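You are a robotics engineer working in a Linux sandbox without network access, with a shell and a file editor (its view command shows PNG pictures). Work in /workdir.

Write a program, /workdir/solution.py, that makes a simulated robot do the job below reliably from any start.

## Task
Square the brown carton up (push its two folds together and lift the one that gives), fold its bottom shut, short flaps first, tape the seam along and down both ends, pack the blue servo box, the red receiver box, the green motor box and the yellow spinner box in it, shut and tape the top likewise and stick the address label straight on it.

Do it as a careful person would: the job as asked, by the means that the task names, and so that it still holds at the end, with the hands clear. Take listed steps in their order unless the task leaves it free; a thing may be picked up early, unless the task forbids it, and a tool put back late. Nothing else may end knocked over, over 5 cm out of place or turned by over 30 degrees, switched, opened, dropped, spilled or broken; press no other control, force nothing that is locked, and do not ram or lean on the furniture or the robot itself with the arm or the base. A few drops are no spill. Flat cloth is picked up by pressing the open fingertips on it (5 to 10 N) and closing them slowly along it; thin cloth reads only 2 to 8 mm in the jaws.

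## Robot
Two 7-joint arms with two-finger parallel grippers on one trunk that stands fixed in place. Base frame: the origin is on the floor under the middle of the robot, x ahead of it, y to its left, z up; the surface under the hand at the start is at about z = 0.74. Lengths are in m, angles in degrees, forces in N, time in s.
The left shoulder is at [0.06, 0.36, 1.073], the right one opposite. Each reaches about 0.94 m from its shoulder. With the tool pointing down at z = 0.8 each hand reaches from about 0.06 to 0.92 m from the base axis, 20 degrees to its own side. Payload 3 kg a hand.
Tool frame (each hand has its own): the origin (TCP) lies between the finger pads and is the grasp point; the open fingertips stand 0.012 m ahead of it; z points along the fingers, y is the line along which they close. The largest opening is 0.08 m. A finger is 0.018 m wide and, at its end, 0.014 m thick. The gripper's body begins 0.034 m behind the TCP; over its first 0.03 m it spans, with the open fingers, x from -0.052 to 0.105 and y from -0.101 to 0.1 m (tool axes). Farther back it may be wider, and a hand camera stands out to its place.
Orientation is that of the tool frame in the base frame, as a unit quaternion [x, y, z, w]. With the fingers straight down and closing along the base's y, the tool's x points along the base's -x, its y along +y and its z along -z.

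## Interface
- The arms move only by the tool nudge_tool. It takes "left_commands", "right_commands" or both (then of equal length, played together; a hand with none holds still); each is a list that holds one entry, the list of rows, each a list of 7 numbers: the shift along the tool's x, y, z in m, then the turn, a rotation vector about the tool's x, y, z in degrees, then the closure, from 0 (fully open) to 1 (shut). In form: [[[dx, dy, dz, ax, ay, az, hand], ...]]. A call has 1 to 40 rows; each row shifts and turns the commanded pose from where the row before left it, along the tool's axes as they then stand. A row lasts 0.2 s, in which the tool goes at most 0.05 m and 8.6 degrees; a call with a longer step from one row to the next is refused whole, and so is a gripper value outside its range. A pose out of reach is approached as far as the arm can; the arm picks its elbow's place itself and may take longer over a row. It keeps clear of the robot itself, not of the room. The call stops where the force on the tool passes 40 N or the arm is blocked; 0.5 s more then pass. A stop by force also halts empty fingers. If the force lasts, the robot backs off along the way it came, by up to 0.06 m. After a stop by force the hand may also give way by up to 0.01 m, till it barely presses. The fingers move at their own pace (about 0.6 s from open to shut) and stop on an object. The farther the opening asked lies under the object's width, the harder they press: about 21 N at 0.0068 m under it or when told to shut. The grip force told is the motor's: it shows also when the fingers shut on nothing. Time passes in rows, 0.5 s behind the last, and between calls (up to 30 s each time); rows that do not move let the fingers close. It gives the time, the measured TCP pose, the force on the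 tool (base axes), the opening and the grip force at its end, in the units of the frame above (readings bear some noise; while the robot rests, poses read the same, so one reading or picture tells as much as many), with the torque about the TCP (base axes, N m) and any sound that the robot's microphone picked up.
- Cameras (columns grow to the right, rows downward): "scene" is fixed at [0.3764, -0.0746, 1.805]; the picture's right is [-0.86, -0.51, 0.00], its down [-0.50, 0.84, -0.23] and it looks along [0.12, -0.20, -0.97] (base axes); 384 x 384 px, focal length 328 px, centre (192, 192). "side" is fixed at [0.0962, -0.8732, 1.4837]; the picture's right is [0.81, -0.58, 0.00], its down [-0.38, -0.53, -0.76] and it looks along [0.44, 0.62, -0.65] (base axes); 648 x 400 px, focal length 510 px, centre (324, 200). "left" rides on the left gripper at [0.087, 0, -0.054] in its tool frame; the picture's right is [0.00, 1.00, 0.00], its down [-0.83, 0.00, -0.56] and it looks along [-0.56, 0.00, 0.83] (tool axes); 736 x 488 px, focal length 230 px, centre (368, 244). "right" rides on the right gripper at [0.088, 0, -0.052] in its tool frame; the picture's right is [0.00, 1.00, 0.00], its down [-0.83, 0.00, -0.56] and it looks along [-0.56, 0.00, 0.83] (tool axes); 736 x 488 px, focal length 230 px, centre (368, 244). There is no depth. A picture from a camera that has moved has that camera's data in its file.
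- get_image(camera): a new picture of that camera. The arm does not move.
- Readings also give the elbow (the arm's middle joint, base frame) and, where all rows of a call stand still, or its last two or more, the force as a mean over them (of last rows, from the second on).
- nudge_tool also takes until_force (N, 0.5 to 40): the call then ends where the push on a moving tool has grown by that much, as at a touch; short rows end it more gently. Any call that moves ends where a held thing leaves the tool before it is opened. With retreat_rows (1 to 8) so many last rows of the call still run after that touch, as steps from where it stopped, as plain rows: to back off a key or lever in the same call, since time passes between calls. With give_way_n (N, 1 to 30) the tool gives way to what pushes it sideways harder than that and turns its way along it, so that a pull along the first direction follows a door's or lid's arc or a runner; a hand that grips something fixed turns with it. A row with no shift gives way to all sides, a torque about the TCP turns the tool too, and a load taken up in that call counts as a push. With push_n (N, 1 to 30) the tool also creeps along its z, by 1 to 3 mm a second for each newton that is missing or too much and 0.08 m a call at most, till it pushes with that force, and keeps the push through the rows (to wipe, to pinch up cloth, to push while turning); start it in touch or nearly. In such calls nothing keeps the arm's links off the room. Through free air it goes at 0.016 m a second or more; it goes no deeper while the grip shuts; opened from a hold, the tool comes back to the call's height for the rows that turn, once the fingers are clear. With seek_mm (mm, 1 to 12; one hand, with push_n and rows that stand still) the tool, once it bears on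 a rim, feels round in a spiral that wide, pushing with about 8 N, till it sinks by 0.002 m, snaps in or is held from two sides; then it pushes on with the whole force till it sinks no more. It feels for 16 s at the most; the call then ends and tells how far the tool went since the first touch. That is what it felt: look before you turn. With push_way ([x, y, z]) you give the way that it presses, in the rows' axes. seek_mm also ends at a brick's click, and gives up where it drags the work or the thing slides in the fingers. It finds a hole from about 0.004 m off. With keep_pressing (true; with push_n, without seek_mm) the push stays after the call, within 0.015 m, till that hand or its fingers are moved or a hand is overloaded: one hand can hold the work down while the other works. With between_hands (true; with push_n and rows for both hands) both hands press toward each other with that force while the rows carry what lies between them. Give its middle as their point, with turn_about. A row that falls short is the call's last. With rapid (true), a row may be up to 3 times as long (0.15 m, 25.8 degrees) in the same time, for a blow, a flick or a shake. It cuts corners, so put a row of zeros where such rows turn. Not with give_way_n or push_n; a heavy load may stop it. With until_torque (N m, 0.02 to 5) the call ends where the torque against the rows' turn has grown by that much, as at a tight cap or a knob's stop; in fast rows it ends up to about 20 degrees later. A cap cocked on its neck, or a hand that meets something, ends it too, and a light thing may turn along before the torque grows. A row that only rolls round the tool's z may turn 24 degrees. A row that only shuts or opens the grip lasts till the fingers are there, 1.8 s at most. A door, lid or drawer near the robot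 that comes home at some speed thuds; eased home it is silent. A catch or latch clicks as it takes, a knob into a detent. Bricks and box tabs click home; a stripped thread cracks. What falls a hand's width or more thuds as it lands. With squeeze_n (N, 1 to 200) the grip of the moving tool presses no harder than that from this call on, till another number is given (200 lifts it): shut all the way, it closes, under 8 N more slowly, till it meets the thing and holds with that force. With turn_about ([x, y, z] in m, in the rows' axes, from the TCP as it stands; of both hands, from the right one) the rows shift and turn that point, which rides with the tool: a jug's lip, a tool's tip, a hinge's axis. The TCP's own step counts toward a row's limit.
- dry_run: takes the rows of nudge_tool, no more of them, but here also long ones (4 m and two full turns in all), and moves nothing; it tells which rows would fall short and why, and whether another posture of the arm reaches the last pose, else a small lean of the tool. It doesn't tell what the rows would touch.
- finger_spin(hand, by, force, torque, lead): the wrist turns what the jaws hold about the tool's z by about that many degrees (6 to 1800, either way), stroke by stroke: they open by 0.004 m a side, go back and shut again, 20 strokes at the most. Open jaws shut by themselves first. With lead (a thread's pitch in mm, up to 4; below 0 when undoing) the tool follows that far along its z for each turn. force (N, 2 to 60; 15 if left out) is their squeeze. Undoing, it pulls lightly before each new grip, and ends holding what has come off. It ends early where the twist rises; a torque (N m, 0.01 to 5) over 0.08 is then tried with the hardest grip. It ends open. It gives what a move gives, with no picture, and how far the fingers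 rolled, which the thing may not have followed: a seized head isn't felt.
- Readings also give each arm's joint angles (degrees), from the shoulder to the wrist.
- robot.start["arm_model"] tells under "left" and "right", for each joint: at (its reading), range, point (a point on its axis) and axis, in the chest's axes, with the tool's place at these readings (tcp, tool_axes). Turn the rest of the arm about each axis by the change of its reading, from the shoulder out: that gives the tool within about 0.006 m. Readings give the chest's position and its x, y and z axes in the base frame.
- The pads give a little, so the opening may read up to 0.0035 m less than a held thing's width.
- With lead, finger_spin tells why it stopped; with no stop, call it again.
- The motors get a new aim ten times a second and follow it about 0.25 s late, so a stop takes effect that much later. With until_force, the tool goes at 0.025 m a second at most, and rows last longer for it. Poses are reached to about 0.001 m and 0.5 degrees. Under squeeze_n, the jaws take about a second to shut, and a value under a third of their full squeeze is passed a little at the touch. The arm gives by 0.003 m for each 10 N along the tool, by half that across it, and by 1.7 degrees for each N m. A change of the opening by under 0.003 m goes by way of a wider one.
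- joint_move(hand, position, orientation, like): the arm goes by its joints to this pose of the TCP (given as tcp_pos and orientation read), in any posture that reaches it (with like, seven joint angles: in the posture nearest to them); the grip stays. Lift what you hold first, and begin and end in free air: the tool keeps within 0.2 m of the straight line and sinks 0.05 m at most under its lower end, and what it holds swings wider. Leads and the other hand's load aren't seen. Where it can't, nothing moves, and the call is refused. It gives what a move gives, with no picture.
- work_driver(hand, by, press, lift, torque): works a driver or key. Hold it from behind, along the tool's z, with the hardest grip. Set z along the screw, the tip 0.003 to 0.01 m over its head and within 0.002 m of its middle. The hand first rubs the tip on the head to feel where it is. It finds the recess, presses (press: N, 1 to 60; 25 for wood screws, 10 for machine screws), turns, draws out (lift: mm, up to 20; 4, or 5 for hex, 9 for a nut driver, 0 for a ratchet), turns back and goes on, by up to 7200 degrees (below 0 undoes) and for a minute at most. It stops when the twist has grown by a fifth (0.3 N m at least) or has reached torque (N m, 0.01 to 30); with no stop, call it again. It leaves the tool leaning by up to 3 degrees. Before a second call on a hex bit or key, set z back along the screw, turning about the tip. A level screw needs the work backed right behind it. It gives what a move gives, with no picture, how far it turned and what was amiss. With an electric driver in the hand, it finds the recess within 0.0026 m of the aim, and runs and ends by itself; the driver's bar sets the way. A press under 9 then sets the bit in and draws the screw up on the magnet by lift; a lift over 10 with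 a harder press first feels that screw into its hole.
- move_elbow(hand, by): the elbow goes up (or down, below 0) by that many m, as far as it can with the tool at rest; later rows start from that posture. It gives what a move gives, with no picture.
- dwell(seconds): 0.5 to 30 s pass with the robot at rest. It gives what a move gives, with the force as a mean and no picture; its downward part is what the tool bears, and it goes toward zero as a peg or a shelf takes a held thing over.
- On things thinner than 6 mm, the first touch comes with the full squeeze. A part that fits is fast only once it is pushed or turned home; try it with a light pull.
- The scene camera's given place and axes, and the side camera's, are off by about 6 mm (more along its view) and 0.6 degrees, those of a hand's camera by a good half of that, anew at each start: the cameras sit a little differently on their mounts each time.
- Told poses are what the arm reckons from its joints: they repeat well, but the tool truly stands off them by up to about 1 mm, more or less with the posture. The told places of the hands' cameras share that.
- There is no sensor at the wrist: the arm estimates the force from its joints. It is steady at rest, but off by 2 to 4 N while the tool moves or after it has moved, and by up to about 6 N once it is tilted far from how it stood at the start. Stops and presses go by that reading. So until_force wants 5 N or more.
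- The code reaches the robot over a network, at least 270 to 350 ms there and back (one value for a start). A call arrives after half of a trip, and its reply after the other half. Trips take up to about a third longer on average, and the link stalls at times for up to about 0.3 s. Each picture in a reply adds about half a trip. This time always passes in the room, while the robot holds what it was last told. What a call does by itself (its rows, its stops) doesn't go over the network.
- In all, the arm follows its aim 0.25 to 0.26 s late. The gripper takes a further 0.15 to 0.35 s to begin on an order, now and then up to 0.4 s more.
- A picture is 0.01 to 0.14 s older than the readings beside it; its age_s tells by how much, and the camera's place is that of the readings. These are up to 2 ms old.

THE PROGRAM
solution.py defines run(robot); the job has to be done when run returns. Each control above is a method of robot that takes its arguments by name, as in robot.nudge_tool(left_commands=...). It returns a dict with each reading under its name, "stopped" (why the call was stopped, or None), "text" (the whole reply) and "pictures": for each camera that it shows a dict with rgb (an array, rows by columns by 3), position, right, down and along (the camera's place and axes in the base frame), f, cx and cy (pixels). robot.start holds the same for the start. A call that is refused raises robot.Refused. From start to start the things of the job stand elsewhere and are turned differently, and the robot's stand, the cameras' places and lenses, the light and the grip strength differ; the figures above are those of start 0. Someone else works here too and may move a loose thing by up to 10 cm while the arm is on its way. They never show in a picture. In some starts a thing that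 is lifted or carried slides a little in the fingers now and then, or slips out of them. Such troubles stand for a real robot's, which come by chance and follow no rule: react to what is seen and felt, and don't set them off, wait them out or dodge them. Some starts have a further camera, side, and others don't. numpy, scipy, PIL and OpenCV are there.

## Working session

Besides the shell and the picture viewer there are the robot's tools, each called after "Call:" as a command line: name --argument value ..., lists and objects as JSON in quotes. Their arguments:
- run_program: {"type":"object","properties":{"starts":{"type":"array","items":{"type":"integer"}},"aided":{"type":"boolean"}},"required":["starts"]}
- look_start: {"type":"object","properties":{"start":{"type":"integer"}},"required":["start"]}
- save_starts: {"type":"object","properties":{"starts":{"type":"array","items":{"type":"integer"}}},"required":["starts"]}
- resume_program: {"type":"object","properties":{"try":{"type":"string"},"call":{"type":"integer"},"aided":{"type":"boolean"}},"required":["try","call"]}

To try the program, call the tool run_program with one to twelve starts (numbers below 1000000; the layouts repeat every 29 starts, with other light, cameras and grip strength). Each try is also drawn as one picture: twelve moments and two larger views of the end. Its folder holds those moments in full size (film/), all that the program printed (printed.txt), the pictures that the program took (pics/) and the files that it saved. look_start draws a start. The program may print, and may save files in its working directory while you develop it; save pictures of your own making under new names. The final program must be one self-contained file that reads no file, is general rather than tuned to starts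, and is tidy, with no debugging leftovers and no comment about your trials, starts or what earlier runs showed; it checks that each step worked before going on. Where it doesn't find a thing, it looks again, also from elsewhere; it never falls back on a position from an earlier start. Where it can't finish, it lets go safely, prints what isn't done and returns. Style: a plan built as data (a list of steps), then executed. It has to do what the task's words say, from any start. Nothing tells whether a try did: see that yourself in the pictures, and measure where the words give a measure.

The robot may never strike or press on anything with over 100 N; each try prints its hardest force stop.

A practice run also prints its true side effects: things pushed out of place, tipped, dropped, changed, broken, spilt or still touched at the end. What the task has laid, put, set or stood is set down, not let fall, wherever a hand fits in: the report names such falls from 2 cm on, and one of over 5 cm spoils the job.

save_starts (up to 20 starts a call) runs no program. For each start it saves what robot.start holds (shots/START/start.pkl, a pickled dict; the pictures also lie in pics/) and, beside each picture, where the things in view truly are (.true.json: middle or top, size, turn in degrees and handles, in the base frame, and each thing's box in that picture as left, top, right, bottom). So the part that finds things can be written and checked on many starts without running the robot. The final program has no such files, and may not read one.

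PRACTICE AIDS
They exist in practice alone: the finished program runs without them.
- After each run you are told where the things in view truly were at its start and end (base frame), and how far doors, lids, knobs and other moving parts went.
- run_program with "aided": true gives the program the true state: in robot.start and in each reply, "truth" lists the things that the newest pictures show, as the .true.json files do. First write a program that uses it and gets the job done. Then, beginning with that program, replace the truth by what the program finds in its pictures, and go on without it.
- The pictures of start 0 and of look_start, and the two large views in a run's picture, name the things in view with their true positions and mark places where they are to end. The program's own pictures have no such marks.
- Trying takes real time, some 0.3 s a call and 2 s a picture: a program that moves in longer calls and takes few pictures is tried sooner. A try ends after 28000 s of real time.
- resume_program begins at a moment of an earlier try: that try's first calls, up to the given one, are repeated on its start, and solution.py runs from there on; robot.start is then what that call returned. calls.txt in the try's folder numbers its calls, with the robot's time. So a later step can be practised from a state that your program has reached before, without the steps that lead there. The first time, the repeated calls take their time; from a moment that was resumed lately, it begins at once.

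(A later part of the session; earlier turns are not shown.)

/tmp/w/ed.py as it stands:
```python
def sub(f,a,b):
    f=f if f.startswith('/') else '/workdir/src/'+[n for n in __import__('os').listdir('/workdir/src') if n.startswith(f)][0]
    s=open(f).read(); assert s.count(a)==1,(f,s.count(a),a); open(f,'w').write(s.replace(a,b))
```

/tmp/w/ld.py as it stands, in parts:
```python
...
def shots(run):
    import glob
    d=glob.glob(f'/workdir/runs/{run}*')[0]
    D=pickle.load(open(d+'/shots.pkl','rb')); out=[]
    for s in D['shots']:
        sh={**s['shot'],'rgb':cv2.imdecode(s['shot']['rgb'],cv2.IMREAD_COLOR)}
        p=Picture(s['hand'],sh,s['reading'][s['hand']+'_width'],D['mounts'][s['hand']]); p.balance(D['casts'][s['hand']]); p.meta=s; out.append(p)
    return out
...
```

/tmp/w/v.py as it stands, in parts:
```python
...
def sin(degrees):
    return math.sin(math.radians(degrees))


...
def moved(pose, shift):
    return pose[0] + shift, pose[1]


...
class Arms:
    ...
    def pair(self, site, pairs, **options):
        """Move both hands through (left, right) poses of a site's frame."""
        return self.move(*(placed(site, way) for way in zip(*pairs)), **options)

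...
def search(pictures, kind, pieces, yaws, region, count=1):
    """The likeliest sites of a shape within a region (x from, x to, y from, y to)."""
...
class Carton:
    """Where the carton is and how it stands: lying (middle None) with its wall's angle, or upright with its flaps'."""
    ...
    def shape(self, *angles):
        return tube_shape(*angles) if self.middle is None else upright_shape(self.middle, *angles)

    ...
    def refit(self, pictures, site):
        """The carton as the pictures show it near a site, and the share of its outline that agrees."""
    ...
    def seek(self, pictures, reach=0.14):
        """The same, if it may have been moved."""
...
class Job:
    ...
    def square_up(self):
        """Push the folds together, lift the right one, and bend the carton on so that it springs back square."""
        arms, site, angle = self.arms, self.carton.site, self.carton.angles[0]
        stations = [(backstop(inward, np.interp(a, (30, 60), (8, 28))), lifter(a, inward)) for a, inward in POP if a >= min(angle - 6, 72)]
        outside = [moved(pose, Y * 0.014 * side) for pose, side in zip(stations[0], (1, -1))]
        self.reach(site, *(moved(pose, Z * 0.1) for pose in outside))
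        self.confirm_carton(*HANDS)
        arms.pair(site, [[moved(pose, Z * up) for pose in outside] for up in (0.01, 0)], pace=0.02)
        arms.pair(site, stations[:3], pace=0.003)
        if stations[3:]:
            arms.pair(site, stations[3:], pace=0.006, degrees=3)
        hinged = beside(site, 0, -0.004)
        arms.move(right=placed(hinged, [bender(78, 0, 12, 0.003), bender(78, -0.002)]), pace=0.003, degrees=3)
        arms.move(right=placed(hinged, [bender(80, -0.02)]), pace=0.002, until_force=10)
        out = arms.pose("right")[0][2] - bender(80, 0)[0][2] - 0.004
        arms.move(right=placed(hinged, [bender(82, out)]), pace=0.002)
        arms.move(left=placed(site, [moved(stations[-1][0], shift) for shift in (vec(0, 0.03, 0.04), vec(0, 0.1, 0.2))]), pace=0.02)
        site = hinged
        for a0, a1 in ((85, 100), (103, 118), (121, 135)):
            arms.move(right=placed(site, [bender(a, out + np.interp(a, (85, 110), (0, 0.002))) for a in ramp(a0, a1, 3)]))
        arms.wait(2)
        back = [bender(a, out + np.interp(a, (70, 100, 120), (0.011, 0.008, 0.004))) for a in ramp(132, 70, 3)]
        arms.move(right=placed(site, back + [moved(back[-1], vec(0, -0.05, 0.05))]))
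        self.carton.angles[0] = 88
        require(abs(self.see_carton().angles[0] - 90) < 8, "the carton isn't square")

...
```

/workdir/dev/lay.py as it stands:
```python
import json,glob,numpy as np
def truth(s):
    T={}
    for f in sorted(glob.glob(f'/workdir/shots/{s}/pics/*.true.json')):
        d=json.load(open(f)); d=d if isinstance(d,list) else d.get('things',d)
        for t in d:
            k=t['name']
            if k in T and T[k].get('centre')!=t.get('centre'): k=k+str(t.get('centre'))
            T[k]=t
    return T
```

```bash
cd /workdir; cat src/p3*.py src/p4*.py
```

```text
# ---------------------------------------------------------------- the hands' poses at their work

def fingertip(point, push, R):
    """The pose at which the shut fingertips just touch, at the point, a face that they push."""
    across = np.abs(R.T @ push)
    return point - 0.012 * R[:, 2] - push * (0.008 * across[0] + 0.014 * across[1]), R


def on_flat(up):
    """Flat carton: the open right fingertips on its middle."""
    return vec(0, -0.075, TABLE + 0.02 + up), DOWN


def backstop(inward, tilt, up=0.0):
    """Lying carton: the left fingertips on the table, against the left fold."""
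    R = lean(-Y, tilt, Y)
    return vec(0, 0.105 - inward, TABLE + 0.0005 + 0.016 * sin(tilt) + up) + R @ vec(0.008, 0, -0.012), R


def lifter(angle, inward, up=0.0):
    """Lying carton: the right fingertips against the right fold, which rises about its wall's hinge."""
    R = lean(-Y, 12, -Y)
    fold = vec(0, -0.107 + inward - 0.15 * cos(angle), TABLE + 0.001 + 0.15 * sin(angle) + up)
    return fold + R @ vec(0.008, 0, -0.012), R


def bender(angle, out, tilt=40, over=0.008):
    """Lying carton: the right fingers lying on its upper right corner."""
    R = lean(-Y, tilt, -Y)
    corner = vec(0, -0.107, TABLE + 0.008) + (0.15 + out) * vec(0, -cos(angle), sin(angle))
    return corner + R @ vec(0.008, 0, over - 0.012), R


def clamp(z, half, dip, roll, x=0.0):
    """Both hands' fingertips toward each other along y. Roll 0: the cameras toward the robot; 90: up."""
    return [fingertip(vec(x, 0, z) - push * half, push, turn(np.cross(Z, push), dip) @ frame(push, turn(Y, roll) @ -X))
            for push in (-Y, Y)]


def on_flap(middle, inward, angle, radius, R, folding=True, gap=0.0):
    """Upright carton: shut fingers against an upper flap, which stands at 0 and is shut at 90 degrees."""
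    half, rise = (LENGTH, SHORT_HINGE) if inward[0] else (WIDTH, HEIGHT)
    along = Z * cos(angle) + inward * sin(angle)
    face = (Z * sin(angle) - inward * cos(angle)) * (1 if folding else -1)
    hinge = Z * (middle + rise) - inward * half + face * (CARD + gap)
    p, _ = fingertip(hinge + along * radius, -face, R)
    edge = R.T @ (hinge + along * FLAP - p)
    if edge[2] < 0.012:
        flank = unit(R.T @ -face * (1, 1, 0) + 1e-9)
        p = p - R @ flank * max(0.0, 0.008 * abs(flank[0]) + 0.014 * abs(flank[1]) - edge @ flank)
    return p, R


def on_short_flaps(angle, up=0.0):
    """Bottom up, the length across the robot: one finger of each open hand on a short flap."""
    poses = []
    for inward in (-X, X):
        R = lean(inward, 18, Y)
        along, face = Z * cos(angle) + inward * sin(angle), Z * sin(angle) - inward * cos(angle)
        point = Z * (ON_FLAPS + SHORT_HINGE + up) - inward * LENGTH + along * np.interp(angle, (0, 90), (0.06, 0.04))
        sideways = R[:, 1] * np.sign(R[:, 1] @ inward)
        poses.append((point + face * (CARD + 0.007 * abs(sideways @ face)) - 0.012 * R[:, 2] - 0.047 * sideways, R))
    return poses


def pinching(up):
    """Bottom up, the length across the robot: the right fingers astride the near long flap."""
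    return vec(0, WIDTH, ON_FLAPS + TUBE - 0.0175 + up), DOWN


def on_long_flaps(middle, angle, gap=0.0):
    radius, tilt = np.interp(angle, (0, 60), (0.06, 0.045)), np.interp(angle, (-60, -40), (50, 30))
    return [on_flap(middle, inward, angle, radius, lean(inward, tilt, -inward), gap=gap) for inward in (-Y, Y)]


def in_long_flaps(angle, gap=0.0):
    radius, tilt = np.interp(angle, (-125, -60), (0.045, 0.06)), np.interp(angle, (-125, -60), (10, 25))
    return [on_flap(ON_BOTTOM, inward, angle, radius, lean(inward, tilt, -inward), False, gap) for inward in (-Y, Y)]


def on_short_flap(inward, angle, folding=True, gap=0.0):
    """Top up: the right fingers against one short flap."""
    radius = np.interp(angle, (0, 90), (0.058, 0.04))
    return on_flap(ON_BOTTOM, inward, angle, radius, lean(Y, 8, -Y), folding, gap)


def on_rim(up):
    """Top up: the left fingers on the left wall, holding the carton down."""
    return fingertip(vec(0, WIDTH, ON_BOTTOM + HEIGHT + CARD + up), -Z, lean(-Y, 35, Y))


def over_seam(top, up):
    """The open left fingers, one on each long flap, near the robot's end."""
    return fingertip(vec(-0.058, 0, top + up), -Z, turn(Z, -40) @ turn(Y, -30) @ DOWN)


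def beside_seam(top, up, out=0.0):
    return fingertip(vec(0, 0.058 + out, top + up), -Z, lean(-Y, 50, Y))


def with_gun(roller, axes):
    return roller + axes @ GUN_GRASP, axes @ DOWN


def taping(x, z, pitch):
    """The right hand with the gun's roller at (x, z) over the seam; the handle rises at the pitch."""
    forward, upward = vec(cos(pitch), 0, -sin(pitch)), vec(sin(pitch), 0, cos(pitch))
    return with_gun(vec(x, 0, z), np.column_stack([forward, upward, -Y]))


def in_carton(side, offset, z):
    """The right hand with a box at one side of the carton, its camera raised over that side's rim."""
    return vec(0, side * offset, z), frame(-Z, side * Y) @ turn(Y, 22)


def at_label(ahead=0.0, up=0.0):
    """The right hand with the label's free end between its fingers, one over and one under it."""
    R = frame(X - Z, -Y)
    return vec(0.014 - LABEL[0] / 2 + ahead, 0, LABEL_Z + up) - 0.012 * R[:, 2], R


LABEL_END = vec(-0.045, -0.03, ON_BOTTOM + HEIGHT + CARD)


def laying(angle):
    """The right hand with the label's far end on the carton, the label rising at the angle."""
    return LABEL_END + 0.1136 * vec(cos(angle), 0, sin(angle)), frame(vec(-cos(35), 0, -sin(35)), Y)


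def on_label(along, up):
    return fingertip(LABEL_END + vec(along, 0.02, up), -Z, turn(Z, -60) @ turn(Y, -48) @ DOWN)


# ---------------------------------------------------------------- where to work

ELBOW_ROOM = 0.012
PACKING_TILTS, ANY_TILTS = (22, 12, 30), (10, 0, 22, -12, 34)


def filled(pieces):
    """Points all over the pieces."""
    return np.vstack([a + (b - a) * np.linspace(0, 1, 2 + int(np.linalg.norm(b - a) / 0.025))[:, None]
                      for piece in pieces for a, b in itertools.combinations(piece, 2)])


def thinned(points, pitch=0.012):
    return points[np.unique(np.round(points / pitch), axis=0, return_index=True)[1]]


class Stage:
    """The room that the hands and the carton need at one place of work, in the carton's frame."""

    def __init__(self, wish, footing, pieces, pairs=(), left=(), right=()):
        self.wish, self.footing = vec(*wish), footing
        self.poses = {"left": [*left, *(pair[0] for pair in pairs)], "right": [*right, *(pair[1] for pair in pairs)]}
        points = np.vstack([filled(pieces)] + [hand_points(pose) for hand in HANDS for pose in self.poses[hand]])
        self.points = thinned(points[(points[:, 2] < TABLE + 0.11) | (points[:, 0] > 0.16)])

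    def costs(self, bench, sites):
        """How unfit each of these sites, all of one yaw, is for the work."""
        shifts, yaw = (sites * (1, 1, 0))[:, None], (0, 0, sites[0, 2])
        points = at(yaw, self.points) + shifts
        room = clearance(points, bench.fixtures())
        cost = 3 * np.maximum(0.02 - room, 0) + 12 * np.maximum(0.006 - room, 0)
        for hand in HANDS:
            p, R = map(np.array, zip(*placed(yaw, self.poses[hand])))
            cost += 8 * np.maximum(strain(hand, p + shifts, R).max(axis=1), 0)
        cost += 4 * np.maximum(bench.front + self.footing - sites[:, 0], 0)
        for box in bench.boxes.values():
            cost += 0.012 * (clearance(points, [box.solid()]) < ELBOW_ROOM)
        return cost + np.linalg.norm((sites - self.wish) * (0.5, 1, 0.002), axis=1)

    def cost(self, bench, site):
        return self.costs(bench, vec(*site[:3])[None])[0]

    def best_site(self, bench, extra=lambda sites: 0):
        grids = [self.wish + plane(ramp(-0.09, 0.09, 0.01), ramp(-0.09, 0.06, 0.01), yaw).reshape(-1, 3) for yaw in (-10, -5, 0, 5, 10)]
        return np.vstack(grids)[np.argmin(np.concatenate([self.costs(bench, sites) + extra(sites) for sites in grids]))]


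def tape_poses(top):
    return [taping(LENGTH + 0.022, top - 0.055, 112), taping(LENGTH, top, 110), taping(-LENGTH - 0.01, top, 20),
            taping(-LENGTH - 0.01, top - 0.055, 20), taping(-LENGTH - 0.05, top - 0.055, 55)]


def stages():
    """The places where the carton is opened, where its bottom is shut, where it is packed, and labelled."""
    high, low = ON_FLAPS + HEIGHT + CARD, ON_BOTTOM + HEIGHT + CARD
    return {
        "lying": Stage((0.53, -0.32, 0), 0.09, tube_shape(2) + tube_shape(90) + tube_shape(135),
                       [(backstop(-0.012, 8), lifter(0, -0.012)), (backstop(0, 28), bender(135, 0)),
                        clamp(TABLE + 0.108, LENGTH + 0.03, 35, 0), clamp(TABLE + 0.108, LENGTH, 35, 0)]),
        "bottom up": Stage((0.565, -0.31, 0), 0.115, [np.vstack([ring(0.135, z) for z in (TABLE, high)])],
                           [clamp(ON_FLAPS, LENGTH + 0.03, 15, 90), placed((0, 0, 90), on_short_flaps(-25)),
                            on_long_flaps(ON_FLAPS, -25), clamp(ON_FLAPS - 0.015, WIDTH + 0.02, 35, -90),
                            clamp(ON_FLAPS - 0.015, WIDTH, 35, -90)],
                           [over_seam(high, 0), beside_seam(high, 0)], tape_poses(high)),
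        "top up": Stage((0.545, -0.315, 0), 0.105, upright_shape(ON_BOTTOM, -60, -25, -125, -125),
                        [clamp(ON_BOTTOM + 0.015, WIDTH + out, 28, 90) for out in (0, 0.03)]
                        + [in_long_flaps(-125), on_long_flaps(ON_BOTTOM, -78)],
                        [on_rim(0), over_seam(low, 0), beside_seam(low, 0)], tape_poses(low) + [on_short_flap(X, -30)]),
        "label": Stage((0.535, -0.315, 0), 0.08, upright_shape(ON_BOTTOM, 90, 90, 90, 90), [],
                       [on_label(0.015, 0), on_label(0.1, 0)], [laying(angle) for angle in (47, 12)]),
    }


class Box:
    def __init__(self, site, size):
        self.site, self.size = vec(*site), size

    def solid(self):
        return Solid(self.site, *box_shape(self.size)[0][[0, -1]])

    def grasp(self, quarter, tilt, askew=0):
        """The hand's pose on the box, the width that it grips, and the box's extent along the hand's x."""
        R = turn(Z, self.site[2] + 90 * quarter + askew) @ DOWN @ turn(Y, tilt)
        return (vec(*self.site[:2], TABLE + self.size[2] - 0.001), R), self.size[1 - quarter % 2], self.size[quarter % 2]


class Bench:
    """What is known of the table and the things on it."""

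    def __init__(self, front, mat, leaflet):
        self.front, self.mat, self.leaflet = front, mat, leaflet
        self.feeder = self.gun = None
        self.boxes = {}

    def area(self):
        return self.front, self.front + 0.52, self.mat - 0.85, self.mat - 0.015

    def fixtures(self, gun=True):
        solids = [Solid((self.leaflet, 0, 0), (0, -0.8, TABLE), (0.1, -0.2, TABLE + 0.3), tilt=30), Solid(self.feeder, *FEEDER),
                  Solid(self.feeder, (-LABEL[0] / 2, -0.046, LABEL_Z - 0.006), (LABEL[0] / 2, 0.046, LABEL_Z + 0.002))]
        if gun:
            x, y = GUN_ROLL
            solids += [Solid(self.gun, (x - a, y - b, TABLE), (x + a, y + b, GUN_Z + 0.029)) for a, b in ((0.055, 0.03), (0.03, 0.055))]
            solids += [Solid(self.gun, (-0.07, -0.013, TABLE), (0.013, 0.03, GUN_Z + 0.029)), Solid(self.gun, *GUN_HANDLE)]
        return solids

    def others(self, name):
        return [box.solid() for other, box in self.boxes.items() if other != name]

    def best_grasp(self, box, solids, tilts):
        """The grasp with most room and easiest reach: (shortfall, quarter turns, tilt, askew)."""
        cloths, ranked = Solid((0, self.mat, 0), (0, 0.025, TABLE), (1.2, 0.5, TABLE + 0.085)), []
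        for quarter, tilt, askew in itertools.product(range(4), tilts, (0, -12, 12)):
            pose, width, _ = box.grasp(quarter, tilt, askew)
            points = hand_points(pose, min(width + 0.022, 0.08))
            points = np.vstack([points, points + Z * 0.03])
            twist = abs(swing_twist("right", pose)[1] - wrist_middle("right", pose))
            shortfall = (max(0.005 - clearance(points, solids), 0) + max(strain("right", *pose) - 0.012, 0)
                         + max(twist - 150, 0) * 0.002 + 0.1 * max(-clearance(points, [cloths]) - 0.01, 0))
            wish = (max(0.015 - clearance(points, solids + [cloths]), 0) * 0.1 + 2e-5 * (abs(tilt - tilts[0]) + 4 * abs(askew))
                    + 0.02 * width + 3e-6 * twist)
            ranked.append((shortfall + wish, shortfall, quarter, tilt, askew))
        return min(ranked)[1:]

    def slide(self, start, goal):
        """The sites through which the flat carton is best drawn from one site to another."""
        points, fixtures = thinned(filled(tube_shape(2))), self.fixtures()
        first, last = beside(start, 0, -0.075), beside(goal, 0, -0.075)
        ways = [np.vstack([np.linspace(first, first + (last - first) * shares + vec(*detour, 0), 7),
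                           np.linspace(first + (last - first) * shares + vec(*detour, 0), last, 7)[1:]])
                for shares in ((0.5, 0.5, 0.5), (0.7, 0.7, 0.1), (0.1, 0.1, 0.9), (1, 0, 0.5), (0, 1, 0.5))
                for detour in ((0, 0), (-0.025, 0), (0, 0.02), (0, -0.02))]

        def cost(way):
            room = clearance(np.array([at(beside(site, 0, 0.075), points) for site in way]), fixtures)
            return np.sum(np.maximum(0.015 - room, 0)) + 0.05 * np.linalg.norm(np.diff(way[:, :2], axis=0), axis=1).sum()

        return [beside(site, 0, 0.075) for site in min(ways, key=cost)]

    def spot_for(self, name, grasp, busy, carton):
        """A site to put a box down, out of the busy points, from which it can be packed later."""
        box, (quarter, tilt, askew) = self.boxes[name], grasp
        solids = self.fixtures() + self.others(name)
        grid = plane(ramp(self.front + 0.04, 0.84, 0.015), ramp(self.mat - 0.78, self.mat - 0.04, 0.015), TABLE + 0.02).reshape(-1, 3)
        room = np.minimum(clearance(grid[:, None], solids), cKDTree(busy[:, :2]).query(grid[:, :2])[0])
        costs = 6 * np.maximum(0.06 - room, 0) + 0.3 * np.linalg.norm(grid[:, :2] - box.site[:2], axis=1)
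        ranked = []
        for index in np.argsort(costs)[:60]:
            for heading in (0, 90, 180, -90):
                moved_box = Box((*grid[index, :2], heading - 90 * quarter), box.size)
                pose, width, _ = moved_box.grasp(quarter, tilt)
                shortfall = (max(0.008 - clearance(hand_points(pose, width + 0.015), solids), 0) + max(strain("right", *pose) - 0.01, 0)
                             + max(0.014 - clearance(busy, [moved_box.solid()]), 0)
                             + max(0.012 - clearance(filled(box_shape(box.size)) @ turn(Z, moved_box.site[2]).T + grid[index] * (1, 1, 0), solids), 0))
                ranked.append((costs[index] + 30 * shortfall + 1e-4 * abs(wrap(moved_box.site[2] - box.site[2])), moved_box))
        ranked = sorted(ranked, key=lambda entry: entry[0])[:12]
        return min(ranked, key=lambda entry: entry[0] + 20 * self.best_grasp(entry[1], solids + carton, PACKING_TILTS)[0])[1]
```

```bash
cd /workdir; cat src/p5*.py src/p7*.py; cat dev/wrap.py dev/build.py; cat dev/lg; cat /tmp/w/ld.py /tmp/w/ed.py
```

```text
# ---------------------------------------------------------------- finding things

SURVEY = [
    (view((0.45, 0.02, 1.15), (0.72, -0.06, TABLE), 80), view((0.44, -0.5, 1.15), (0.66, -0.5, TABLE), 90)),
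    (view((0.42, 0.08, 1.02), (0.78, -0.2, TABLE), 52), view((0.44, -0.62, 1.02), (0.82, -0.42, TABLE), 118)),
    (view((0.58, 0.06, 1.08), (0.64, 0.01, TABLE), 55), view((0.6, -0.6, 1.08), (0.65, -0.57, TABLE), 125)),
    (view((0.66, 0.13, 1.12), (0.66, -0.17, TABLE), 0), view((0.58, -0.66, 1.12), (0.58, -0.38, TABLE), 180)),
]
SITE_SPREAD = (0.02, 0.02, 20)


class Eyes:
    """The cameras on the hands."""

    def __init__(self, robot, arms):
        self.robot, self.arms = robot, arms
        self.mounts, self.casts = {hand: np.zeros(6) for hand in HANDS}, {}

    def look(self, *hands):
        pictures = [Picture(hand, self.robot.get_image(camera=hand)["pictures"][hand], self.arms.width(hand), self.mounts[hand])
                    for hand in hands]
        for picture in pictures if self.casts else ():
            picture.balance(self.casts[picture.hand])
        return pictures

    def survey(self, ceiling):
        """Pictures of the whole table. The first survey also calibrates the cameras."""
        pictures = []
        self.arms.opening.update(left=0.08, right=0.08)
        for pair in SURVEY:
            self.arms.travel(ceiling, *pair)
            pictures += self.look(*HANDS)
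        if not self.casts:
            self.mounts = calibrate(pictures)
            for picture in pictures:
                picture.correct(self.mounts[picture.hand])
            self.casts = {hand: table_cast([p for p in pictures if p.hand == hand]) for hand in HANDS}
            for picture in pictures:
                picture.balance(self.casts[picture.hand])
        return pictures


def find(pictures, kind, pieces, yaws, region, turns=(0,), count=1, **options):
    """Fits of a rigid shape, the best one first, each as (site, support)."""
    fits = [fit(pictures, kind, standing(lambda: pieces), site + Z * extra, SITE_SPREAD, **options)
            for site in search(pictures, kind, pieces, yaws, region, count) for extra in turns]
    return sorted(fits, key=lambda found: -found[1])


def find_gun(pictures, bench):
    pictures = [picture for picture in pictures if picture.eye[1] < -0.3]
    return find(pictures, "gun", gun_shape(), np.arange(-90, 90, 6), (bench.front + 0.1, bench.front + 0.65, -1.0, -0.4))[0]


def find_feeder(pictures, bench):
    """The site of the label on its feeder."""
    region, fits = (bench.front + 0.1, bench.front + 0.6, -0.35, bench.mat), []
    for site, support in find(pictures, "dark", feeder_shape(), np.arange(-45, 46, 6), region, (-30, 0, 30), 3):
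        site, more = fit(pictures, "paper", standing(label_shape), site, (0.004, 0.004, 2), (4, 3, 3))
        fits.append((site, (support + more) / 2))
    return max(fits, key=lambda found: found[1])


def find_flat(pictures, bench):
    return find(pictures, "card", tube_shape(2), np.arange(-90, 90, 6), bench.area())[0]


def find_box(pictures, bench, name, size):
    for picture in pictures:
        picture.hide([at(bench.gun, piece) for piece in gun_shape()])
    return find(pictures, name, box_shape(size), np.arange(0, 180, 15), bench.area(), range(0, 180, 30), 3, reaches=(6, 4, 3, 3))[0]


class Carton:
    """Where the carton is and how it stands: lying (middle None) with its wall's angle, or upright with its flaps'."""

    def __init__(self, site, middle, angles):
        self.site, self.middle, self.angles = vec(*site), middle, vec(*angles)

    def shape(self, *angles):
        return tube_shape(*angles) if self.middle is None else upright_shape(self.middle, *angles)

    def corners(self):
        return at(self.site, np.vstack(self.shape(*self.angles)))

    def solid(self):
        corners = np.vstack(self.shape(*self.angles))
        return Solid(self.site, corners.min(axis=0), corners.max(axis=0))

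    def refit(self, pictures, site):
        """The carton as the pictures show it near a site, and the share of its outline that agrees."""
        model, count = standing(self.shape), len(self.angles)
        choices = np.arange(2, 120, 8) if self.middle is None else np.arange(-110, 91, 10)
        values, support = fit(pictures, "card", model, vec(*site, *self.angles), SITE_SPREAD + (5,) * count)
        for index in range(3, 3 + count):
            trials = [np.where(np.arange(len(values)) == index, angle, values) for angle in (values[index], *choices)]
            values = max(trials, key=lambda trial: overlap(pictures, "card", model(trial)) - 2 * abs(trial - values).sum())
        values, support = fit(pictures, "card", model, values, SITE_SPREAD + (10,) * count)
        return Carton(values[:3], self.middle, values[3:]), support

    def seek(self, pictures, reach=0.14):
        """The same, if it may have been moved."""
        found = self.refit(pictures, self.site)
        if found[1] < 0.6:
            x, y, yaw = self.site
            site = search(pictures, "card", self.shape(*self.angles), yaw + np.arange(-42, 43, 6), (x - reach, x + reach, y - reach, y + reach))[0]
            found = max(found, self.refit(pictures, site), key=lambda entry: entry[1])
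        return found
ATTEMPTS = 4


def attempt(job, name, step, *arguments):
    """Do one step, anew if it fails. Tells whether it got done."""
    for count in range(ATTEMPTS):
        try:
            if count:
                job.recover()
            step(job, *arguments)
            return True
        except (Trouble, job.arms.robot.Refused) as trouble:
            print(f"While trying to {name}: {trouble}")
    return False


def run(robot):
    job = Job(robot)
    for index, entry in enumerate(PLAN):
        if not attempt(job, *entry):
            print("Not done: " + "; ".join(name for name, *_ in PLAN[index:]))
            return
    print("The carton is packed, taped and labelled.")


# ================================================================ development wrapper
import pickle, sys, os, time, json
CONF = json.loads('@CONF@')
LOG = open('log.txt', 'w', buffering=1)
def log(*a): print(*a, file=LOG)
def mm(v, k=1000, d=0): return ",".join(f"{x*k:.{d}f}" for x in v)
def thing(T, name): return next((t for t in T or [] if t['name'] == name), None)

SEEN = {}
def brief(T):
    out = ''
    for s, key in brief_all(T):
        if SEEN.get(key) != s.replace('-0 ', '0 '): out += s
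        SEEN[key] = s.replace('-0 ', '0 ')
    return out

def brief_all(T):
    for t in sorted(T or [], key=lambda t: t['name']):
        n = t['name']; s = ''
        if n == 'brown carton': s += f"C[{mm(t['centre'])} y{t['yaw']:.0f} t{t['tilt']}] "
        elif n.startswith('brown carton') and 'now' in t:
            w = n.split()[2:]; s += w[0][0].upper() + w[1][0] + f"={t['now']:.0f} "
        elif 'centre' in t and (n.endswith(' box') or 'gun' in n or 'label' in n):
            s += f"{'gun' if 'gun' in n else n[:3]}[{mm(t['centre'])} y{t.get('yaw', 0):.0f} t{t.get('tilt')}] "
        yield s, n

class Spy:
    def __init__(self, robot):
        self.robot, self.start, self.Refused, self.n, self.truth, self.last = robot, robot.start, robot.Refused, 0, robot.start.get('truth'), robot.start
        self.shots, self.peak = [], 0
    def __getattr__(self, name):
        def call(**k):
            self.n += 1
            r = getattr(self.robot, name)(**k)
            self.truth = r.get('truth', self.truth)
            who = next((f.f_code.co_name + ':' + str(f.f_lineno) for f in frames() if isinstance(f.f_locals.get('self'), Job) and f.f_code.co_name not in ('reach', 'carry', 'roll_tape')), '')
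            s = f"[{self.n}] {name[:5]} {who}"
            if name == 'get_image':
                self.shots.append(dict(n=self.n, hand=k['camera'], shot=r['pictures'][k['camera']], who=who, truth=r.get('truth'), reading={a: b for a, b in self.last.items() if a not in ('pictures', 'truth', 'arm_model', 'text')}))
            elif 'clock' in r:
                self.last = r
                s += f" t{r['clock']:.0f}"
                for h in HANDS:
                    if name != 'nudge_tool' or h + '_commands' in k:
                        s += f" |{h[0].upper()} {mm(r[h+'_tcp_pos'])} F{mm(r[h+'_contact_force'],1)} w{r[h+'_width']*1000:.1f} q{mm(r[h+'_joint angles'],1)}"
                    self.peak = max(self.peak, np.linalg.norm(r[h + '_contact_force']))
                if r['stopped']: s += ' STOP ' + str(r['stopped'])
                s += ''.join(' <' + l + '>' for l in r['text'].split('\n') if 'heard' in l or 'out of reach' in l)
            t = brief(r.get('truth'))
            if t or name != 'get_image': log(s + (' ## ' + t if t else ''))
            return r
        return call

def frames():
    f = sys._getframe(1)
    while f: yield f; f = f.f_back

def true_carton(T, like):
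    f = thing(T, 'brown carton')
    if not f: return None
    if like.middle is None:
        w = thing(T, 'brown carton left wall') or thing(T, 'brown carton right wall')
        b = thing(T, 'brown carton back wall')
        angle = w['now'] if w and 'left' in w['name'] else 180 - b['now'] if b else like.angles[0]
        return Carton((*f['centre'][:2], wrap(f['yaw'] + 90)), None, [angle])
    other = thing(T, 'brown carton back wall') or thing(T, 'brown carton inside')
    if not other: return None
    a = turn(Z, f['yaw']) @ Y
    c = (vec(*f['centre']) + other['centre']) / 2 if 'centre' in other else vec(*f['centre']) + a * np.sign(a @ (vec(*other['top']) - f['centre'])) * WIDTH
    site = vec(c[0], c[1], like.site[2] + wrap(f['yaw'] - like.site[2], 180))
    angles = like.angles.copy()
    for t in T:
        if t['name'].startswith('brown carton') and t['name'].endswith('flap') and t['pivot'][2] > c[2]:
            d = turn(Z, site[2]).T @ (vec(*t['pivot']) - c)
            angles[int(d[0] > 0) if abs(d[0]) > abs(d[1]) else 2 + int(d[1] > 0)] = t['now']
    return Carton(site, like.middle, angles)

def dump_state(job):
    b = job.bench
    return dict(n=job.arms.robot.n, opening=job.arms.opening, aim=job.arms.aim, mounts=job.eyes.mounts, casts=job.eyes.casts,
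                carton=job.carton and dict(vars(job.carton)), bench=b and {**vars(b), 'boxes': {k: dict(vars(v)) for k, v in b.boxes.items()}},
                rest={k: v for k, v in vars(job).items() if k not in ('arms', 'eyes', 'stages', 'bench', 'carton')})

def load_state(job, S):
    job.arms.robot.n = S['n']; job.arms.opening, job.arms.aim = S['opening'], S['aim']
    job.eyes.mounts, job.eyes.casts = S['mounts'], S['casts']
    if S['carton']: job.carton = Carton(**S['carton'])
    if S['bench']:
        job.bench = Bench(0, 0, 0); vars(job.bench).update(S['bench']); job.bench.boxes = {k: Box(**v) for k, v in S['bench']['boxes'].items()}
    vars(job).update(S['rest'])

_see, _stock, _seek, _fit = Job.see_carton, Job.take_stock, Carton.seek, fit
def seek(self, *a, **k):
    c, q = _seek(self, *a, **k); log(f"   SEEK {mm(c.site[:2])} y{c.site[2]:.1f} a{mm(c.angles,1)} q{q:.2f}"); return c, q
def fit(*a, **k):
    v, q = _fit(*a, **k)
    if isinstance(sys._getframe(1).f_locals.get('self'), Job): log(f"   FIT {a[1]} {mm(v[:2])} {mm(v[2:],1,1)} q{q:.2f} from {mm(a[3][:2])} {mm(a[3][2:],1,1)}")
    return v, q
def see(job):
    spy, before = job.arms.robot, job.carton
    belief = dict(site=before.site.copy(), middle=before.middle, angles=before.angles.copy())
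    try: c = _see(job)
    except Trouble as e:
        if not (CONF.get('override') and 'found' in str(e)): raise
        c = before
    t = true_carton(spy.truth, c)
    spy.shots[-1]['belief'] = belief; spy.shots[-1]['true'] = t and dict(vars(t))
    if t:
        e = c.site - t.site; bad = np.abs(e * (1, 1, 0.0015)).max() > 0.003 or np.abs(c.angles - t.angles).max() > 12
        log(f"   SEE err {mm(e[:2],1000,1)} y{e[2]:.1f} angles {mm(c.angles,1)} true {mm(t.angles,1)} at {mm(t.site[:2])} y{t.site[2]:.1f}" + (' BAD' if bad else ''))
        if bad and CONF.get('override'): job.carton = t
    return job.carton
def stock(job):
    _stock(job); b = job.bench
    log(f"   STOCK front {b.front:.3f} mat {b.mat:.3f} leaflet {b.leaflet:.3f} carton {np.round(job.carton.site,3)} gun {np.round(b.gun,3)} feeder {np.round(b.feeder,3)}", {k: np.round(v.site, 3).tolist() for k, v in b.boxes.items()})
Job.see_carton, Job.take_stock, Carton.seek = see, stock, seek
PLAN[0] = (PLAN[0][0], stock)
ATTEMPTS = CONF.get('attempts', ATTEMPTS)

def run(robot):
    spy = Spy(robot); job = Job(spy); first = 0
    if CONF.get('resume'):
        first = CONF['step']; load_state(job, pickle.load(open(f"/workdir/runs/{CONF['resume']}/state{first}.pkl", 'rb')))
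    _print = print
    try:
        for index, entry in list(enumerate(PLAN))[first:CONF.get('last', 99) + 1]:
            pickle.dump(dump_state(job), open(f'state{index}.pkl', 'wb'))
            log(f"==== {index} {entry[0]} after call {spy.n} cpu {time.process_time():.0f}"); spy.peak = 0
            ok = attempt(job, *entry)
            log(f"   peak {spy.peak:.0f} sites", {k: np.round(v, 3).tolist() for k, v in job.sites.items()} if index == 1 else '')
            if not ok:
                print('FAILED at', index, 'call', spy.n); break
        else:
            pickle.dump(dump_state(job), open(f'state{index + 1}.pkl', 'wb')); print('END call', spy.n)
    finally:
        for s in spy.shots:
            ok, png = cv2.imencode('.png', np.asarray(s['shot']['rgb'], np.uint8), [cv2.IMWRITE_PNG_COMPRESSION, 1]); s['shot'] = {**s['shot'], 'rgb': png}
        pickle.dump(dict(shots=spy.shots, mounts=job.eyes.mounts, casts=job.eyes.casts), open('shots.pkl', 'wb'))
#!/usr/bin/env python3
"""build.py final | build.py [key=value ...]"""
import sys, glob, json, py_compile, re
src = ''.join(open(f).read() for f in sorted(glob.glob('/workdir/src/p*.py')))
open('/tmp/w/v.py', 'w').write(src)
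if sys.argv[1:] != ['final']:
    conf = {k: (int(v) if v.isdigit() else v) for k, v in (a.split('=') for a in sys.argv[1:])}
    src += open('/workdir/dev/wrap.py').read().replace('@CONF@', json.dumps(conf))
    if 'resume' in conf:
        print([l for l in open(f"/workdir/runs/{conf['resume']}/log.txt") if l.startswith(f"==== {conf['step']} ")])
open('/workdir/solution.py', 'w').write(src); py_compile.compile('/workdir/solution.py', doraise=True)
#!/bin/bash
# lg RUN STEP [STEP2] : the log of these steps, shortened
d=$(ls -d /workdir/runs/$1* | head -1); awk -v a="$2" -v b="${3:-$2}" '/^====/{on=($2>=a && $2<=b)} on' $d/log.txt | sed -E 's/ q-?[0-9]+(,-?[0-9]+){6}//g; s/ nudge / /'
from v import *
import pickle,time,sys,os
sys.path.insert(0,'/workdir/dev')
from lay import truth
np.set_printoptions(precision=3,suppress=True,linewidth=160)
GUN={0:(0.632,-0.641,7),4:(0.608,-0.72,32),25:(0.704,-0.701,-2),27:(0.566,-0.613,-5)}
FLAT={4:dict(centre=(0.534,-0.374),yaw=-77)}
def err(a,b,per=360): return np.r_[(a[:2]-b[:2])*1000,wrap(a[2]-b[2],per)]
def load(s):
    S=pickle.load(open(f'/workdir/runs/048_start{s}/survey.pkl','rb'))
    P=[Picture(o['hand'],o['shot'],0.08,np.zeros(6)) for o in S]
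    f=f'm{s}.pkl'
    if not os.path.exists(f): pickle.dump(calibrate(P),open(f,'wb'))
    m=pickle.load(open(f,'rb')); P=[Picture(o['hand'],o['shot'],0.08,m[o['hand']]) for o in S]
    for h in HANDS:
        Q=[p for p in P if p.hand==h]
        for p in Q: p.correct(m[h])
        c=table_cast(Q)
        for p in Q: p.balance(c)
    return P,truth(s)
def draw(p,models,free=True):
    im=p.rgb.astype(np.uint8).copy()
    if free: im[(p.free-cv2.erode(p.free,np.ones((3,3))))>0]=(0,255,255)
    for m in models:
        _,_,pts=outline(p,m,3)
        for u,v in pts: im[int(round(v)),int(round(u))]=(255,0,255)
    return im
def shots(run):
    import glob
    d=glob.glob(f'/workdir/runs/{run}*')[0]
    D=pickle.load(open(d+'/shots.pkl','rb')); out=[]
    for s in D['shots']:
        sh={**s['shot'],'rgb':cv2.imdecode(s['shot']['rgb'],cv2.IMREAD_COLOR)}
        p=Picture(s['hand'],sh,s['reading'][s['hand']+'_width'],D['mounts'][s['hand']]); p.balance(D['casts'][s['hand']]); p.meta=s; out.append(p)
    return out
def thing(T,name): return next((t for t in T or [] if t['name'].startswith(name)),None)
def sub(f,a,b):
    f=f if f.startswith('/') else '/workdir/src/'+[n for n in __import__('os').listdir('/workdir/src') if n.startswith(f)][0]
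    s=open(f).read(); assert s.count(a)==1,(f,s.count(a),a); open(f,'w').write(s.replace(a,b))
```

```bash
cd /workdir; dev/lg 050_start10 3 | cut -c1-260; ls runs/050_start10 runs/051_start10; cat runs/051_start10/calls.txt | tail -8; cat runs/050_start10/calls.txt | sed -n 20,34p
```

```text
==== 3 square the carton up after call 24 cpu 14
[25] square_up:1202 t60 |L 521,-173,854 F-2,-0,2 w0.0 |R 459,-569,855 F0,0,2 w0.0
      T add[743,-144,815 y-90 t0] blu[733,-23,754 y-156 t0] C[502,-298,742 y-99 t0] Bb=0 Bt=0 Bw=178 Fb=0 Ft=0 Lb=0 Lt=0 Lw=2 gre[393,-22,760 y-1 t0] red[469,-76,752 y-161 t0] gun[582,-660,769 y10 t0] yel[595,-12,758 y171 t0] 
[26] get_i confirm_carton:1111
      T add[743,-144,815 y-90 t0] blu[733,-23,754 y-156 t0] C[502,-298,742 y-99 t0] Bb=0 Bt=0 Bw=178 Fb=0 Ft=0 Lb=0 Lt=0 Lw=2 gre[393,-22,760 y-1 t0] red[469,-76,752 y-161 t0] gun[582,-660,769 y10 t0] yel[595,-12,758 y171 t0] 
[27] get_i confirm_carton:1111
      T add[743,-144,815 y-90 t0] blu[733,-23,754 y-156 t0] C[502,-298,742 y-99 t0] Bb=0 Bt=0 Bw=178 Lb=0 Lt=0 Lw=2 Rb=0 Rt=-0 Rw=2 gre[393,-22,760 y-1 t0] red[469,-76,752 y-161 t0] yel[595,-12,758 y171 t0] 
[28] square_up:1204 t63 |L 521,-173,754 F-2,-1,2 w0.0 |R 459,-569,754 F1,1,0 w0.0
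      T add[743,-144,815 y-90 t0] blu[733,-23,754 y-156 t0] C[502,-298,742 y-99 t0] Bb=0 Bt=0 Bw=178 Lb=0 Lt=0 Lw=2 Rb=0 Rt=-0 Rw=2 gre[393,-22,760 y-1 t0] red[469,-76,752 y-161 t0] yel[595,-12,758 y171 t0] 
[29] square_up:1205 t66 |L 522,-184,754 F-2,20,7 w0.0 |R 461,-556,770 F-4,-19,1 w0.0
      T add[743,-144,815 y-90 t0] blu[733,-23,754 y-156 t0] C[504,-298,742 y-99 t0] Bb=0 Bt=0 Bw=172 Lb=0 Lt=0 Lw=8 Rb=0 Rt=-0 Rw=8 gre[393,-22,760 y-1 t0] red[469,-76,752 y-161 t0] yel[595,-12,758 y171 t0] 
[30] square_up:1207 t74 |L 519,-184,755 F-3,1,0 w0.0 |R 477,-454,897 F-0,-3,1 w0.0
      T add[743,-144,815 y-90 t0] blu[733,-23,754 y-156 t0] C[502,-302,746 y-99 t2] Bb=0 Bt=0 Bw=103 Lb=0 Lt=0 Lw=77 Rb=0 Rt=-0 Rw=77 gre[393,-22,760 y-1 t0] red[469,-76,752 y-161 t0] yel[595,-12,758 y171 t0] 
[31] square_up:1208 t77 |R 480,-438,901 F-3,-3,4 w0.0
      T add[743,-144,815 y-90 t0] blu[733,-23,754 y-156 t0] C[501,-303,744 y-99 t1] Bb=0 Bt=0 Bw=98 Lb=0 Lt=0 Lw=82 Rb=0 Rt=-0 Rw=82 gre[393,-22,760 y-1 t0] red[469,-76,752 y-161 t0] yel[595,-12,758 y171 t0] 
[32] square_up:1209 t80 |L 534,-86,955 F-3,-2,-1 w0.0
      T add[743,-144,815 y-90 t0] blu[733,-23,754 y-156 t0] C[508,-264,742 y-99 t0] Bb=0 Bt=0 Bw=149 Lb=0 Lt=0 Lw=31 Rb=-0 Rt=-0 Rw=31 gre[393,-22,760 y-1 t0] red[469,-76,752 y-161 t0] yel[595,-12,758 y171 t0] 
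[33] square_up:1210 t85 |R 500,-308,860 F-1,-0,0 w0.0
      T add[743,-144,815 y-90 t0] blu[733,-23,754 y-156 t0] C[508,-264,742 y-99 t0] Bb=0 Bt=0 Bw=149 Fb=0 Ft=0 Lb=0 Lt=0 Lw=31 Rw=31 gre[393,-22,760 y-1 t0] red[469,-76,752 y-161 t0] yel[595,-12,758 y171 t0] 
[34] dwell square_up:1211 t88 |L 534,-86,954 F-4,-1,2 w0.0 |R 500,-307,859 F-1,-0,1 w0.0
      T add[743,-144,815 y-90 t0] blu[733,-23,754 y-156 t0] C[508,-264,742 y-99 t0] Bb=0 Bt=0 Bw=149 Fb=0 Ft=0 Lb=0 Lt=0 Lw=31 Rw=31 gre[393,-22,760 y-1 t0] red[469,-76,752 y-161 t0] yel[595,-12,758 y171 t0] 
[35] square_up:1213 t94 |R 467,-512,953 F-0,1,1 w0.0
      T add[743,-144,815 y-90 t0] blu[733,-23,754 y-156 t0] C[508,-264,742 y-99 t0] Bb=0 Bt=0 Bw=149 Lb=0 Lt=0 Lw=31 Rb=-0 Rt=-0 Rw=31 gre[393,-22,760 y-1 t0] red[469,-76,752 y-161 t0] yel[595,-12,758 y171 t0] 
[36] see_carton:1100 t98 |L 456,-191,1030 F-2,-2,-0 w80.0 |R 546,-413,1030 F1,-0,-0 w79.6
      T add[743,-144,815 y-90 t0] blu[733,-23,754 y-156 t0] C[508,-264,742 y-99 t0] Bb=0 Bt=0 Bw=149 Lb=0 Lt=0 Lw=31 Rb=-0 Rt=-0 Rw=31 gre[393,-22,760 y-1 t0] red[469,-76,752 y-161 t0] yel[595,-12,758 y171 t0] 
[37] get_i see_carton:1101
      T add[743,-144,815 y-90 t0] blu[733,-23,754 y-156 t0] C[508,-264,742 y-99 t0] Bb=0 Bt=0 Bw=149 Lb=0 Lt=0 Lw=31 Rb=-0 Rt=-0 Rw=31 gre[393,-22,760 y-1 t0] red[469,-76,752 y-161 t0] yel[595,-12,758 y171 t0] 
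[38] get_i see_carton:1101
      T add[743,-144,815 y-90 t0] blu[733,-23,754 y-156 t0] C[508,-264,742 y-99 t0] Bb=0 Bt=0 Bw=149 Lb=0 Lt=0 Lw=31 Rb=-0 Rt=-0 Rw=31 gre[393,-22,760 y-1 t0] red[469,-76,752 y-161 t0] yel[595,-12,758 y171 t0] 
   SEEK 501,-298 y-9.5 a53 q0.35
[39] see_carton:1100 t102 |L 531,-169,1106 F-2,1,1 w80.0 |R 471,-435,1106 F0,2,-0 w79.6
      T add[743,-144,815 y-90 t0] blu[733,-23,754 y-156 t0] C[508,-264,742 y-99 t0] Bb=0 Bt=0 Bw=149 Lb=0 Lt=0 Lw=31 Rb=-0 Rt=-0 Rw=31 gre[393,-22,760 y-1 t0] red[469,-76,752 y-161 t0] yel[595,-12,758 y171 t0] 
[40] get_i see_carton:1101
      T add[743,-144,815 y-90 t0] blu[733,-23,754 y-156 t0] C[508,-264,742 y-99 t0] Bb=0 Bt=0 Bw=149 Lb=0 Lt=0 Lw=31 Rb=-0 Rt=-0 Rw=31 gre[393,-22,760 y-1 t0] red[469,-76,752 y-161 t0] yel[595,-12,758 y171 t0] 
[41] get_i see_carton:1101
      T add[743,-144,815 y-90 t0] blu[733,-23,754 y-156 t0] C[508,-264,742 y-99 t0] Bb=0 Bt=0 Bw=149 Lb=0 Lt=0 Lw=31 Rb=-0 Rt=-0 Rw=31 gre[393,-22,760 y-1 t0] red[469,-76,752 y-161 t0] yel[595,-12,758 y171 t0] 
   SEEK 501,-298 y-9.5 a53 q0.21
   SEE err -6.6,-33.9 y0.0 angles 88 true 31 at 508,-264 y-9.0 BAD
   peak 22 sites 
runs/050_start10:
calls.txt
film
film.png
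log.txt
pics
printed.txt
shots.pkl
solution.py
state0.pkl
state1.pkl
state2.pkl
state3.pkl

runs/051_start10:
calls.txt
film
film.png
log.txt
pics
printed.txt
shots.pkl
solution.py
state3.pkl
21 49.1 s nudge_tool
22 54.6 s nudge_tool
23 54.9 s get_image
24 55.4 s get_image
25 59.8 s nudge_tool
26 60.1 s get_image
27 60.7 s get_image
28 63.3 s nudge_tool
20 47.6 s nudge_tool
21 49.1 s nudge_tool
22 54.6 s nudge_tool
23 54.9 s get_image
24 55.4 s get_image
25 59.8 s nudge_tool
26 60.1 s get_image
27 60.6 s get_image
28 62.9 s nudge_tool
29 66.3 s nudge_tool
30 73.8 s nudge_tool
31 77.2 s nudge_tool
32 80.5 s nudge_tool
33 85.1 s nudge_tool
34 88.0 s dwell
```

View /workdir/runs/051_start10/film.png

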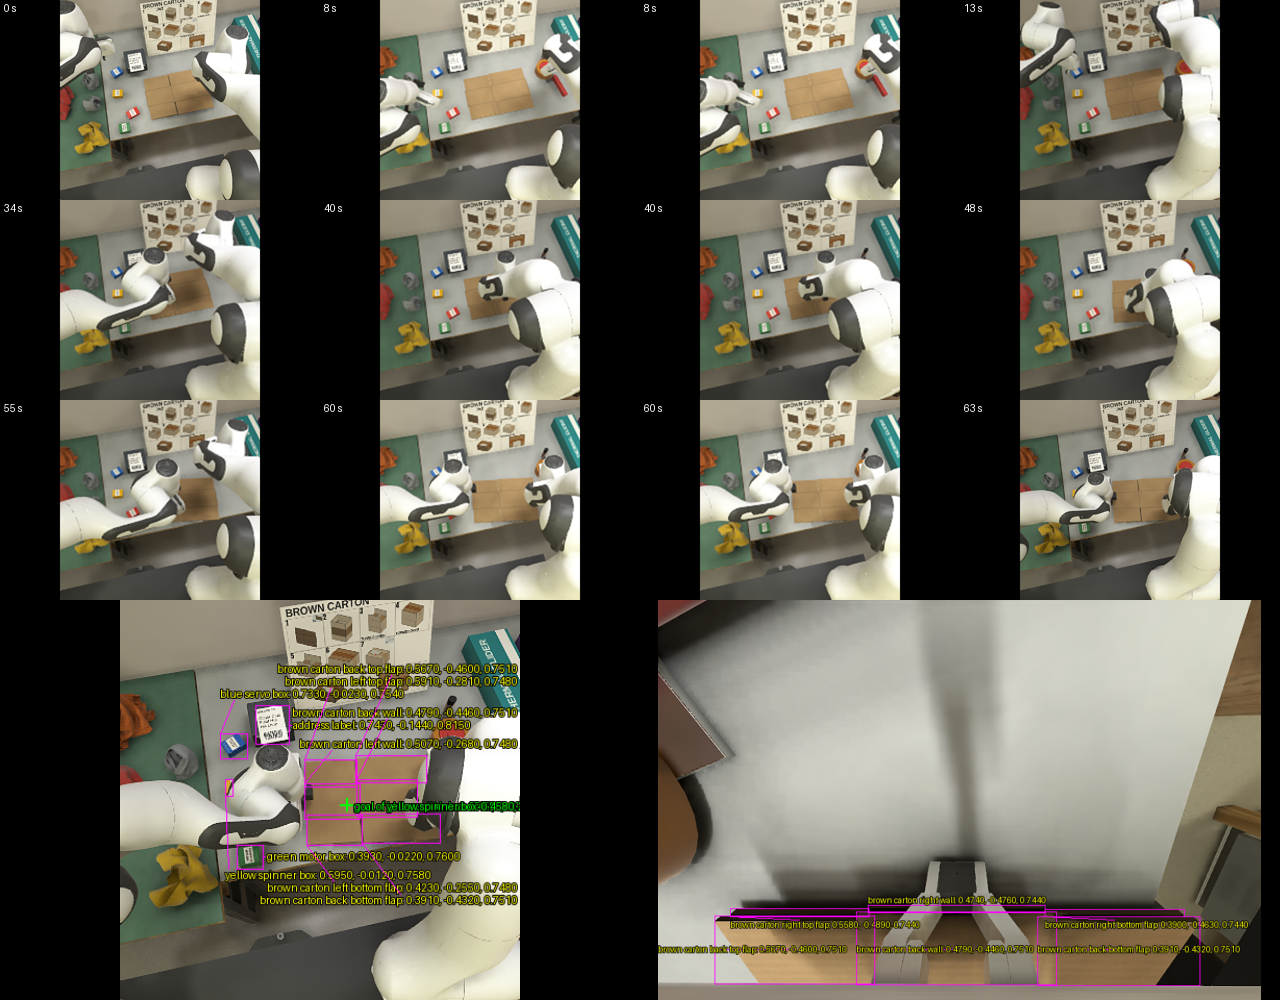

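```bash
cd /workdir; cat runs/051_start10/log.txt | cut -c1-900; cat runs/051_start10/printed.txt | cut -c1-600; grep -n "^\[2[58]\]" runs/050_start10/log.txt | cut -c1-300
```

```text
==== 3 square the carton up after call 24 cpu 1
[25] nudge square_up:1202 t60 |L 521,-173,853 F-1,-1,1 w0.0 q28,43,24,94,-15,42,-43 |R 459,-569,854 F-0,-0,1 w0.0 q-11,8,-16,148,-25,22,-85 ## add[743,-144,815 y-90 t0] blu[733,-23,754 y-156 t0] C[502,-298,742 y-99 t0] Bb=0 Bt=0 Bw=178 Fb=0 Ft=0 Lb=0 Lt=0 Lw=2 gre[393,-22,760 y-1 t0] red[469,-76,752 y-161 t0] gun[582,-660,769 y10 t0] yel[595,-12,758 y171 t0] 
[27] get_i confirm_carton:1111 ## Rb=0 Rt=-0 Rw=2 
[28] nudge square_up:1204 t63 |L 521,-172,754 F-1,-1,1 w14.1 q30,54,20,90,-18,34,-42 |R 459,-569,754 F1,1,-1 w0.0 q-10,27,-18,144,-28,8,-79 STOP stopped in row 6 (left hand): the force on the tool passed its limit at 40 N (the readings are from after the stop); the commanded pose is now the measured one
   peak 2 sites 
While trying to square the carton up: stopped in row 6 (left hand): the force on the tool passed its limit at 40 N (the readings are from after the stop); the commanded pose is now the measured one
FAILED at 3 call 28
61:[25] nudge square_up:1202 t60 |L 521,-173,854 F-2,-0,2 w0.0 q28,43,24,94,-15,42,-44 |R 459,-569,855 F0,0,2 w0.0 q-11,8,-16,148,-25,22,-85
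67:[28] nudge square_up:1204 t63 |L 521,-173,754 F-2,-1,2 w0.0 q30,54,20,90,-18,34,-43 |R 459,-569,754 F1,1,0 w0.0 q-10,27,-18,144,-28,8,-79
```

```bash
cd /tmp/w; cat > e.py <<'EOF'
from ed import sub
sub('p6','''        arms.pair(site, [[moved(pose, Z * up) for pose in outside] for up in (0.01, 0)], pace=0.02)
        arms.pair(site, stations[:3], pace=0.003)
''','''        arms.pair(site, [[moved(pose, Z * 0.008) for pose in outside]], pace=0.02)
        arms.pair(site, [outside] + stations[:3], pace=0.0025)
''')
sub('p3','TABLE + 0.0005 + 0.016 * sin(tilt) + up','TABLE + 0.001 + 0.016 * sin(tilt) + up')
sub('p5','''        if found[1] < 0.6:
            x, y, yaw = self.site
            site = search(pictures, "card", self.shape(*self.angles), yaw + np.arange(-42, 43, 6), (x - reach, x + reach, y - reach, y + reach))[0]
            found = max(found, self.refit(pictures, site), key=lambda entry: entry[1])
        return found
''','''        x, y, yaw = self.site
        for angles in [self.angles] + [(2,), (30,), (60,), (88,)] * (self.middle is None):
            if found[1] < 0.6:
                guess = Carton(self.site, self.middle, angles)
                site = search(pictures, "card", guess.shape(*angles), yaw + np.arange(-42, 43, 6), (x - reach, x + reach, y - reach, y + reach))[0]
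                found = max(found, guess.refit(pictures, site), key=lambda entry: entry[1])
        return found
''')
EOF
python3 e.py; cd /workdir; dev/build.py override=1 attempts=1 resume=050_start10 step=3
cd /tmp/w; cat > t.py <<'EOF'
from ld import *
P=shots('050_start10')
Q=[p for p in P if p.meta['n'] in (37,38)]
c=Carton(**[p for p in P if 'belief' in p.meta][-1].meta['belief'])
t=time.time(); r,q=c.seek(Q); print(r.site,r.angles,q,time.time()-t)
EOF
python3 t.py
```

```text
['==== 3 square the carton up after call 24 cpu 14\n']
[ 0.508 -0.264 -8.815] [30.677] 0.7581395348837209 0.17821049690246582
```

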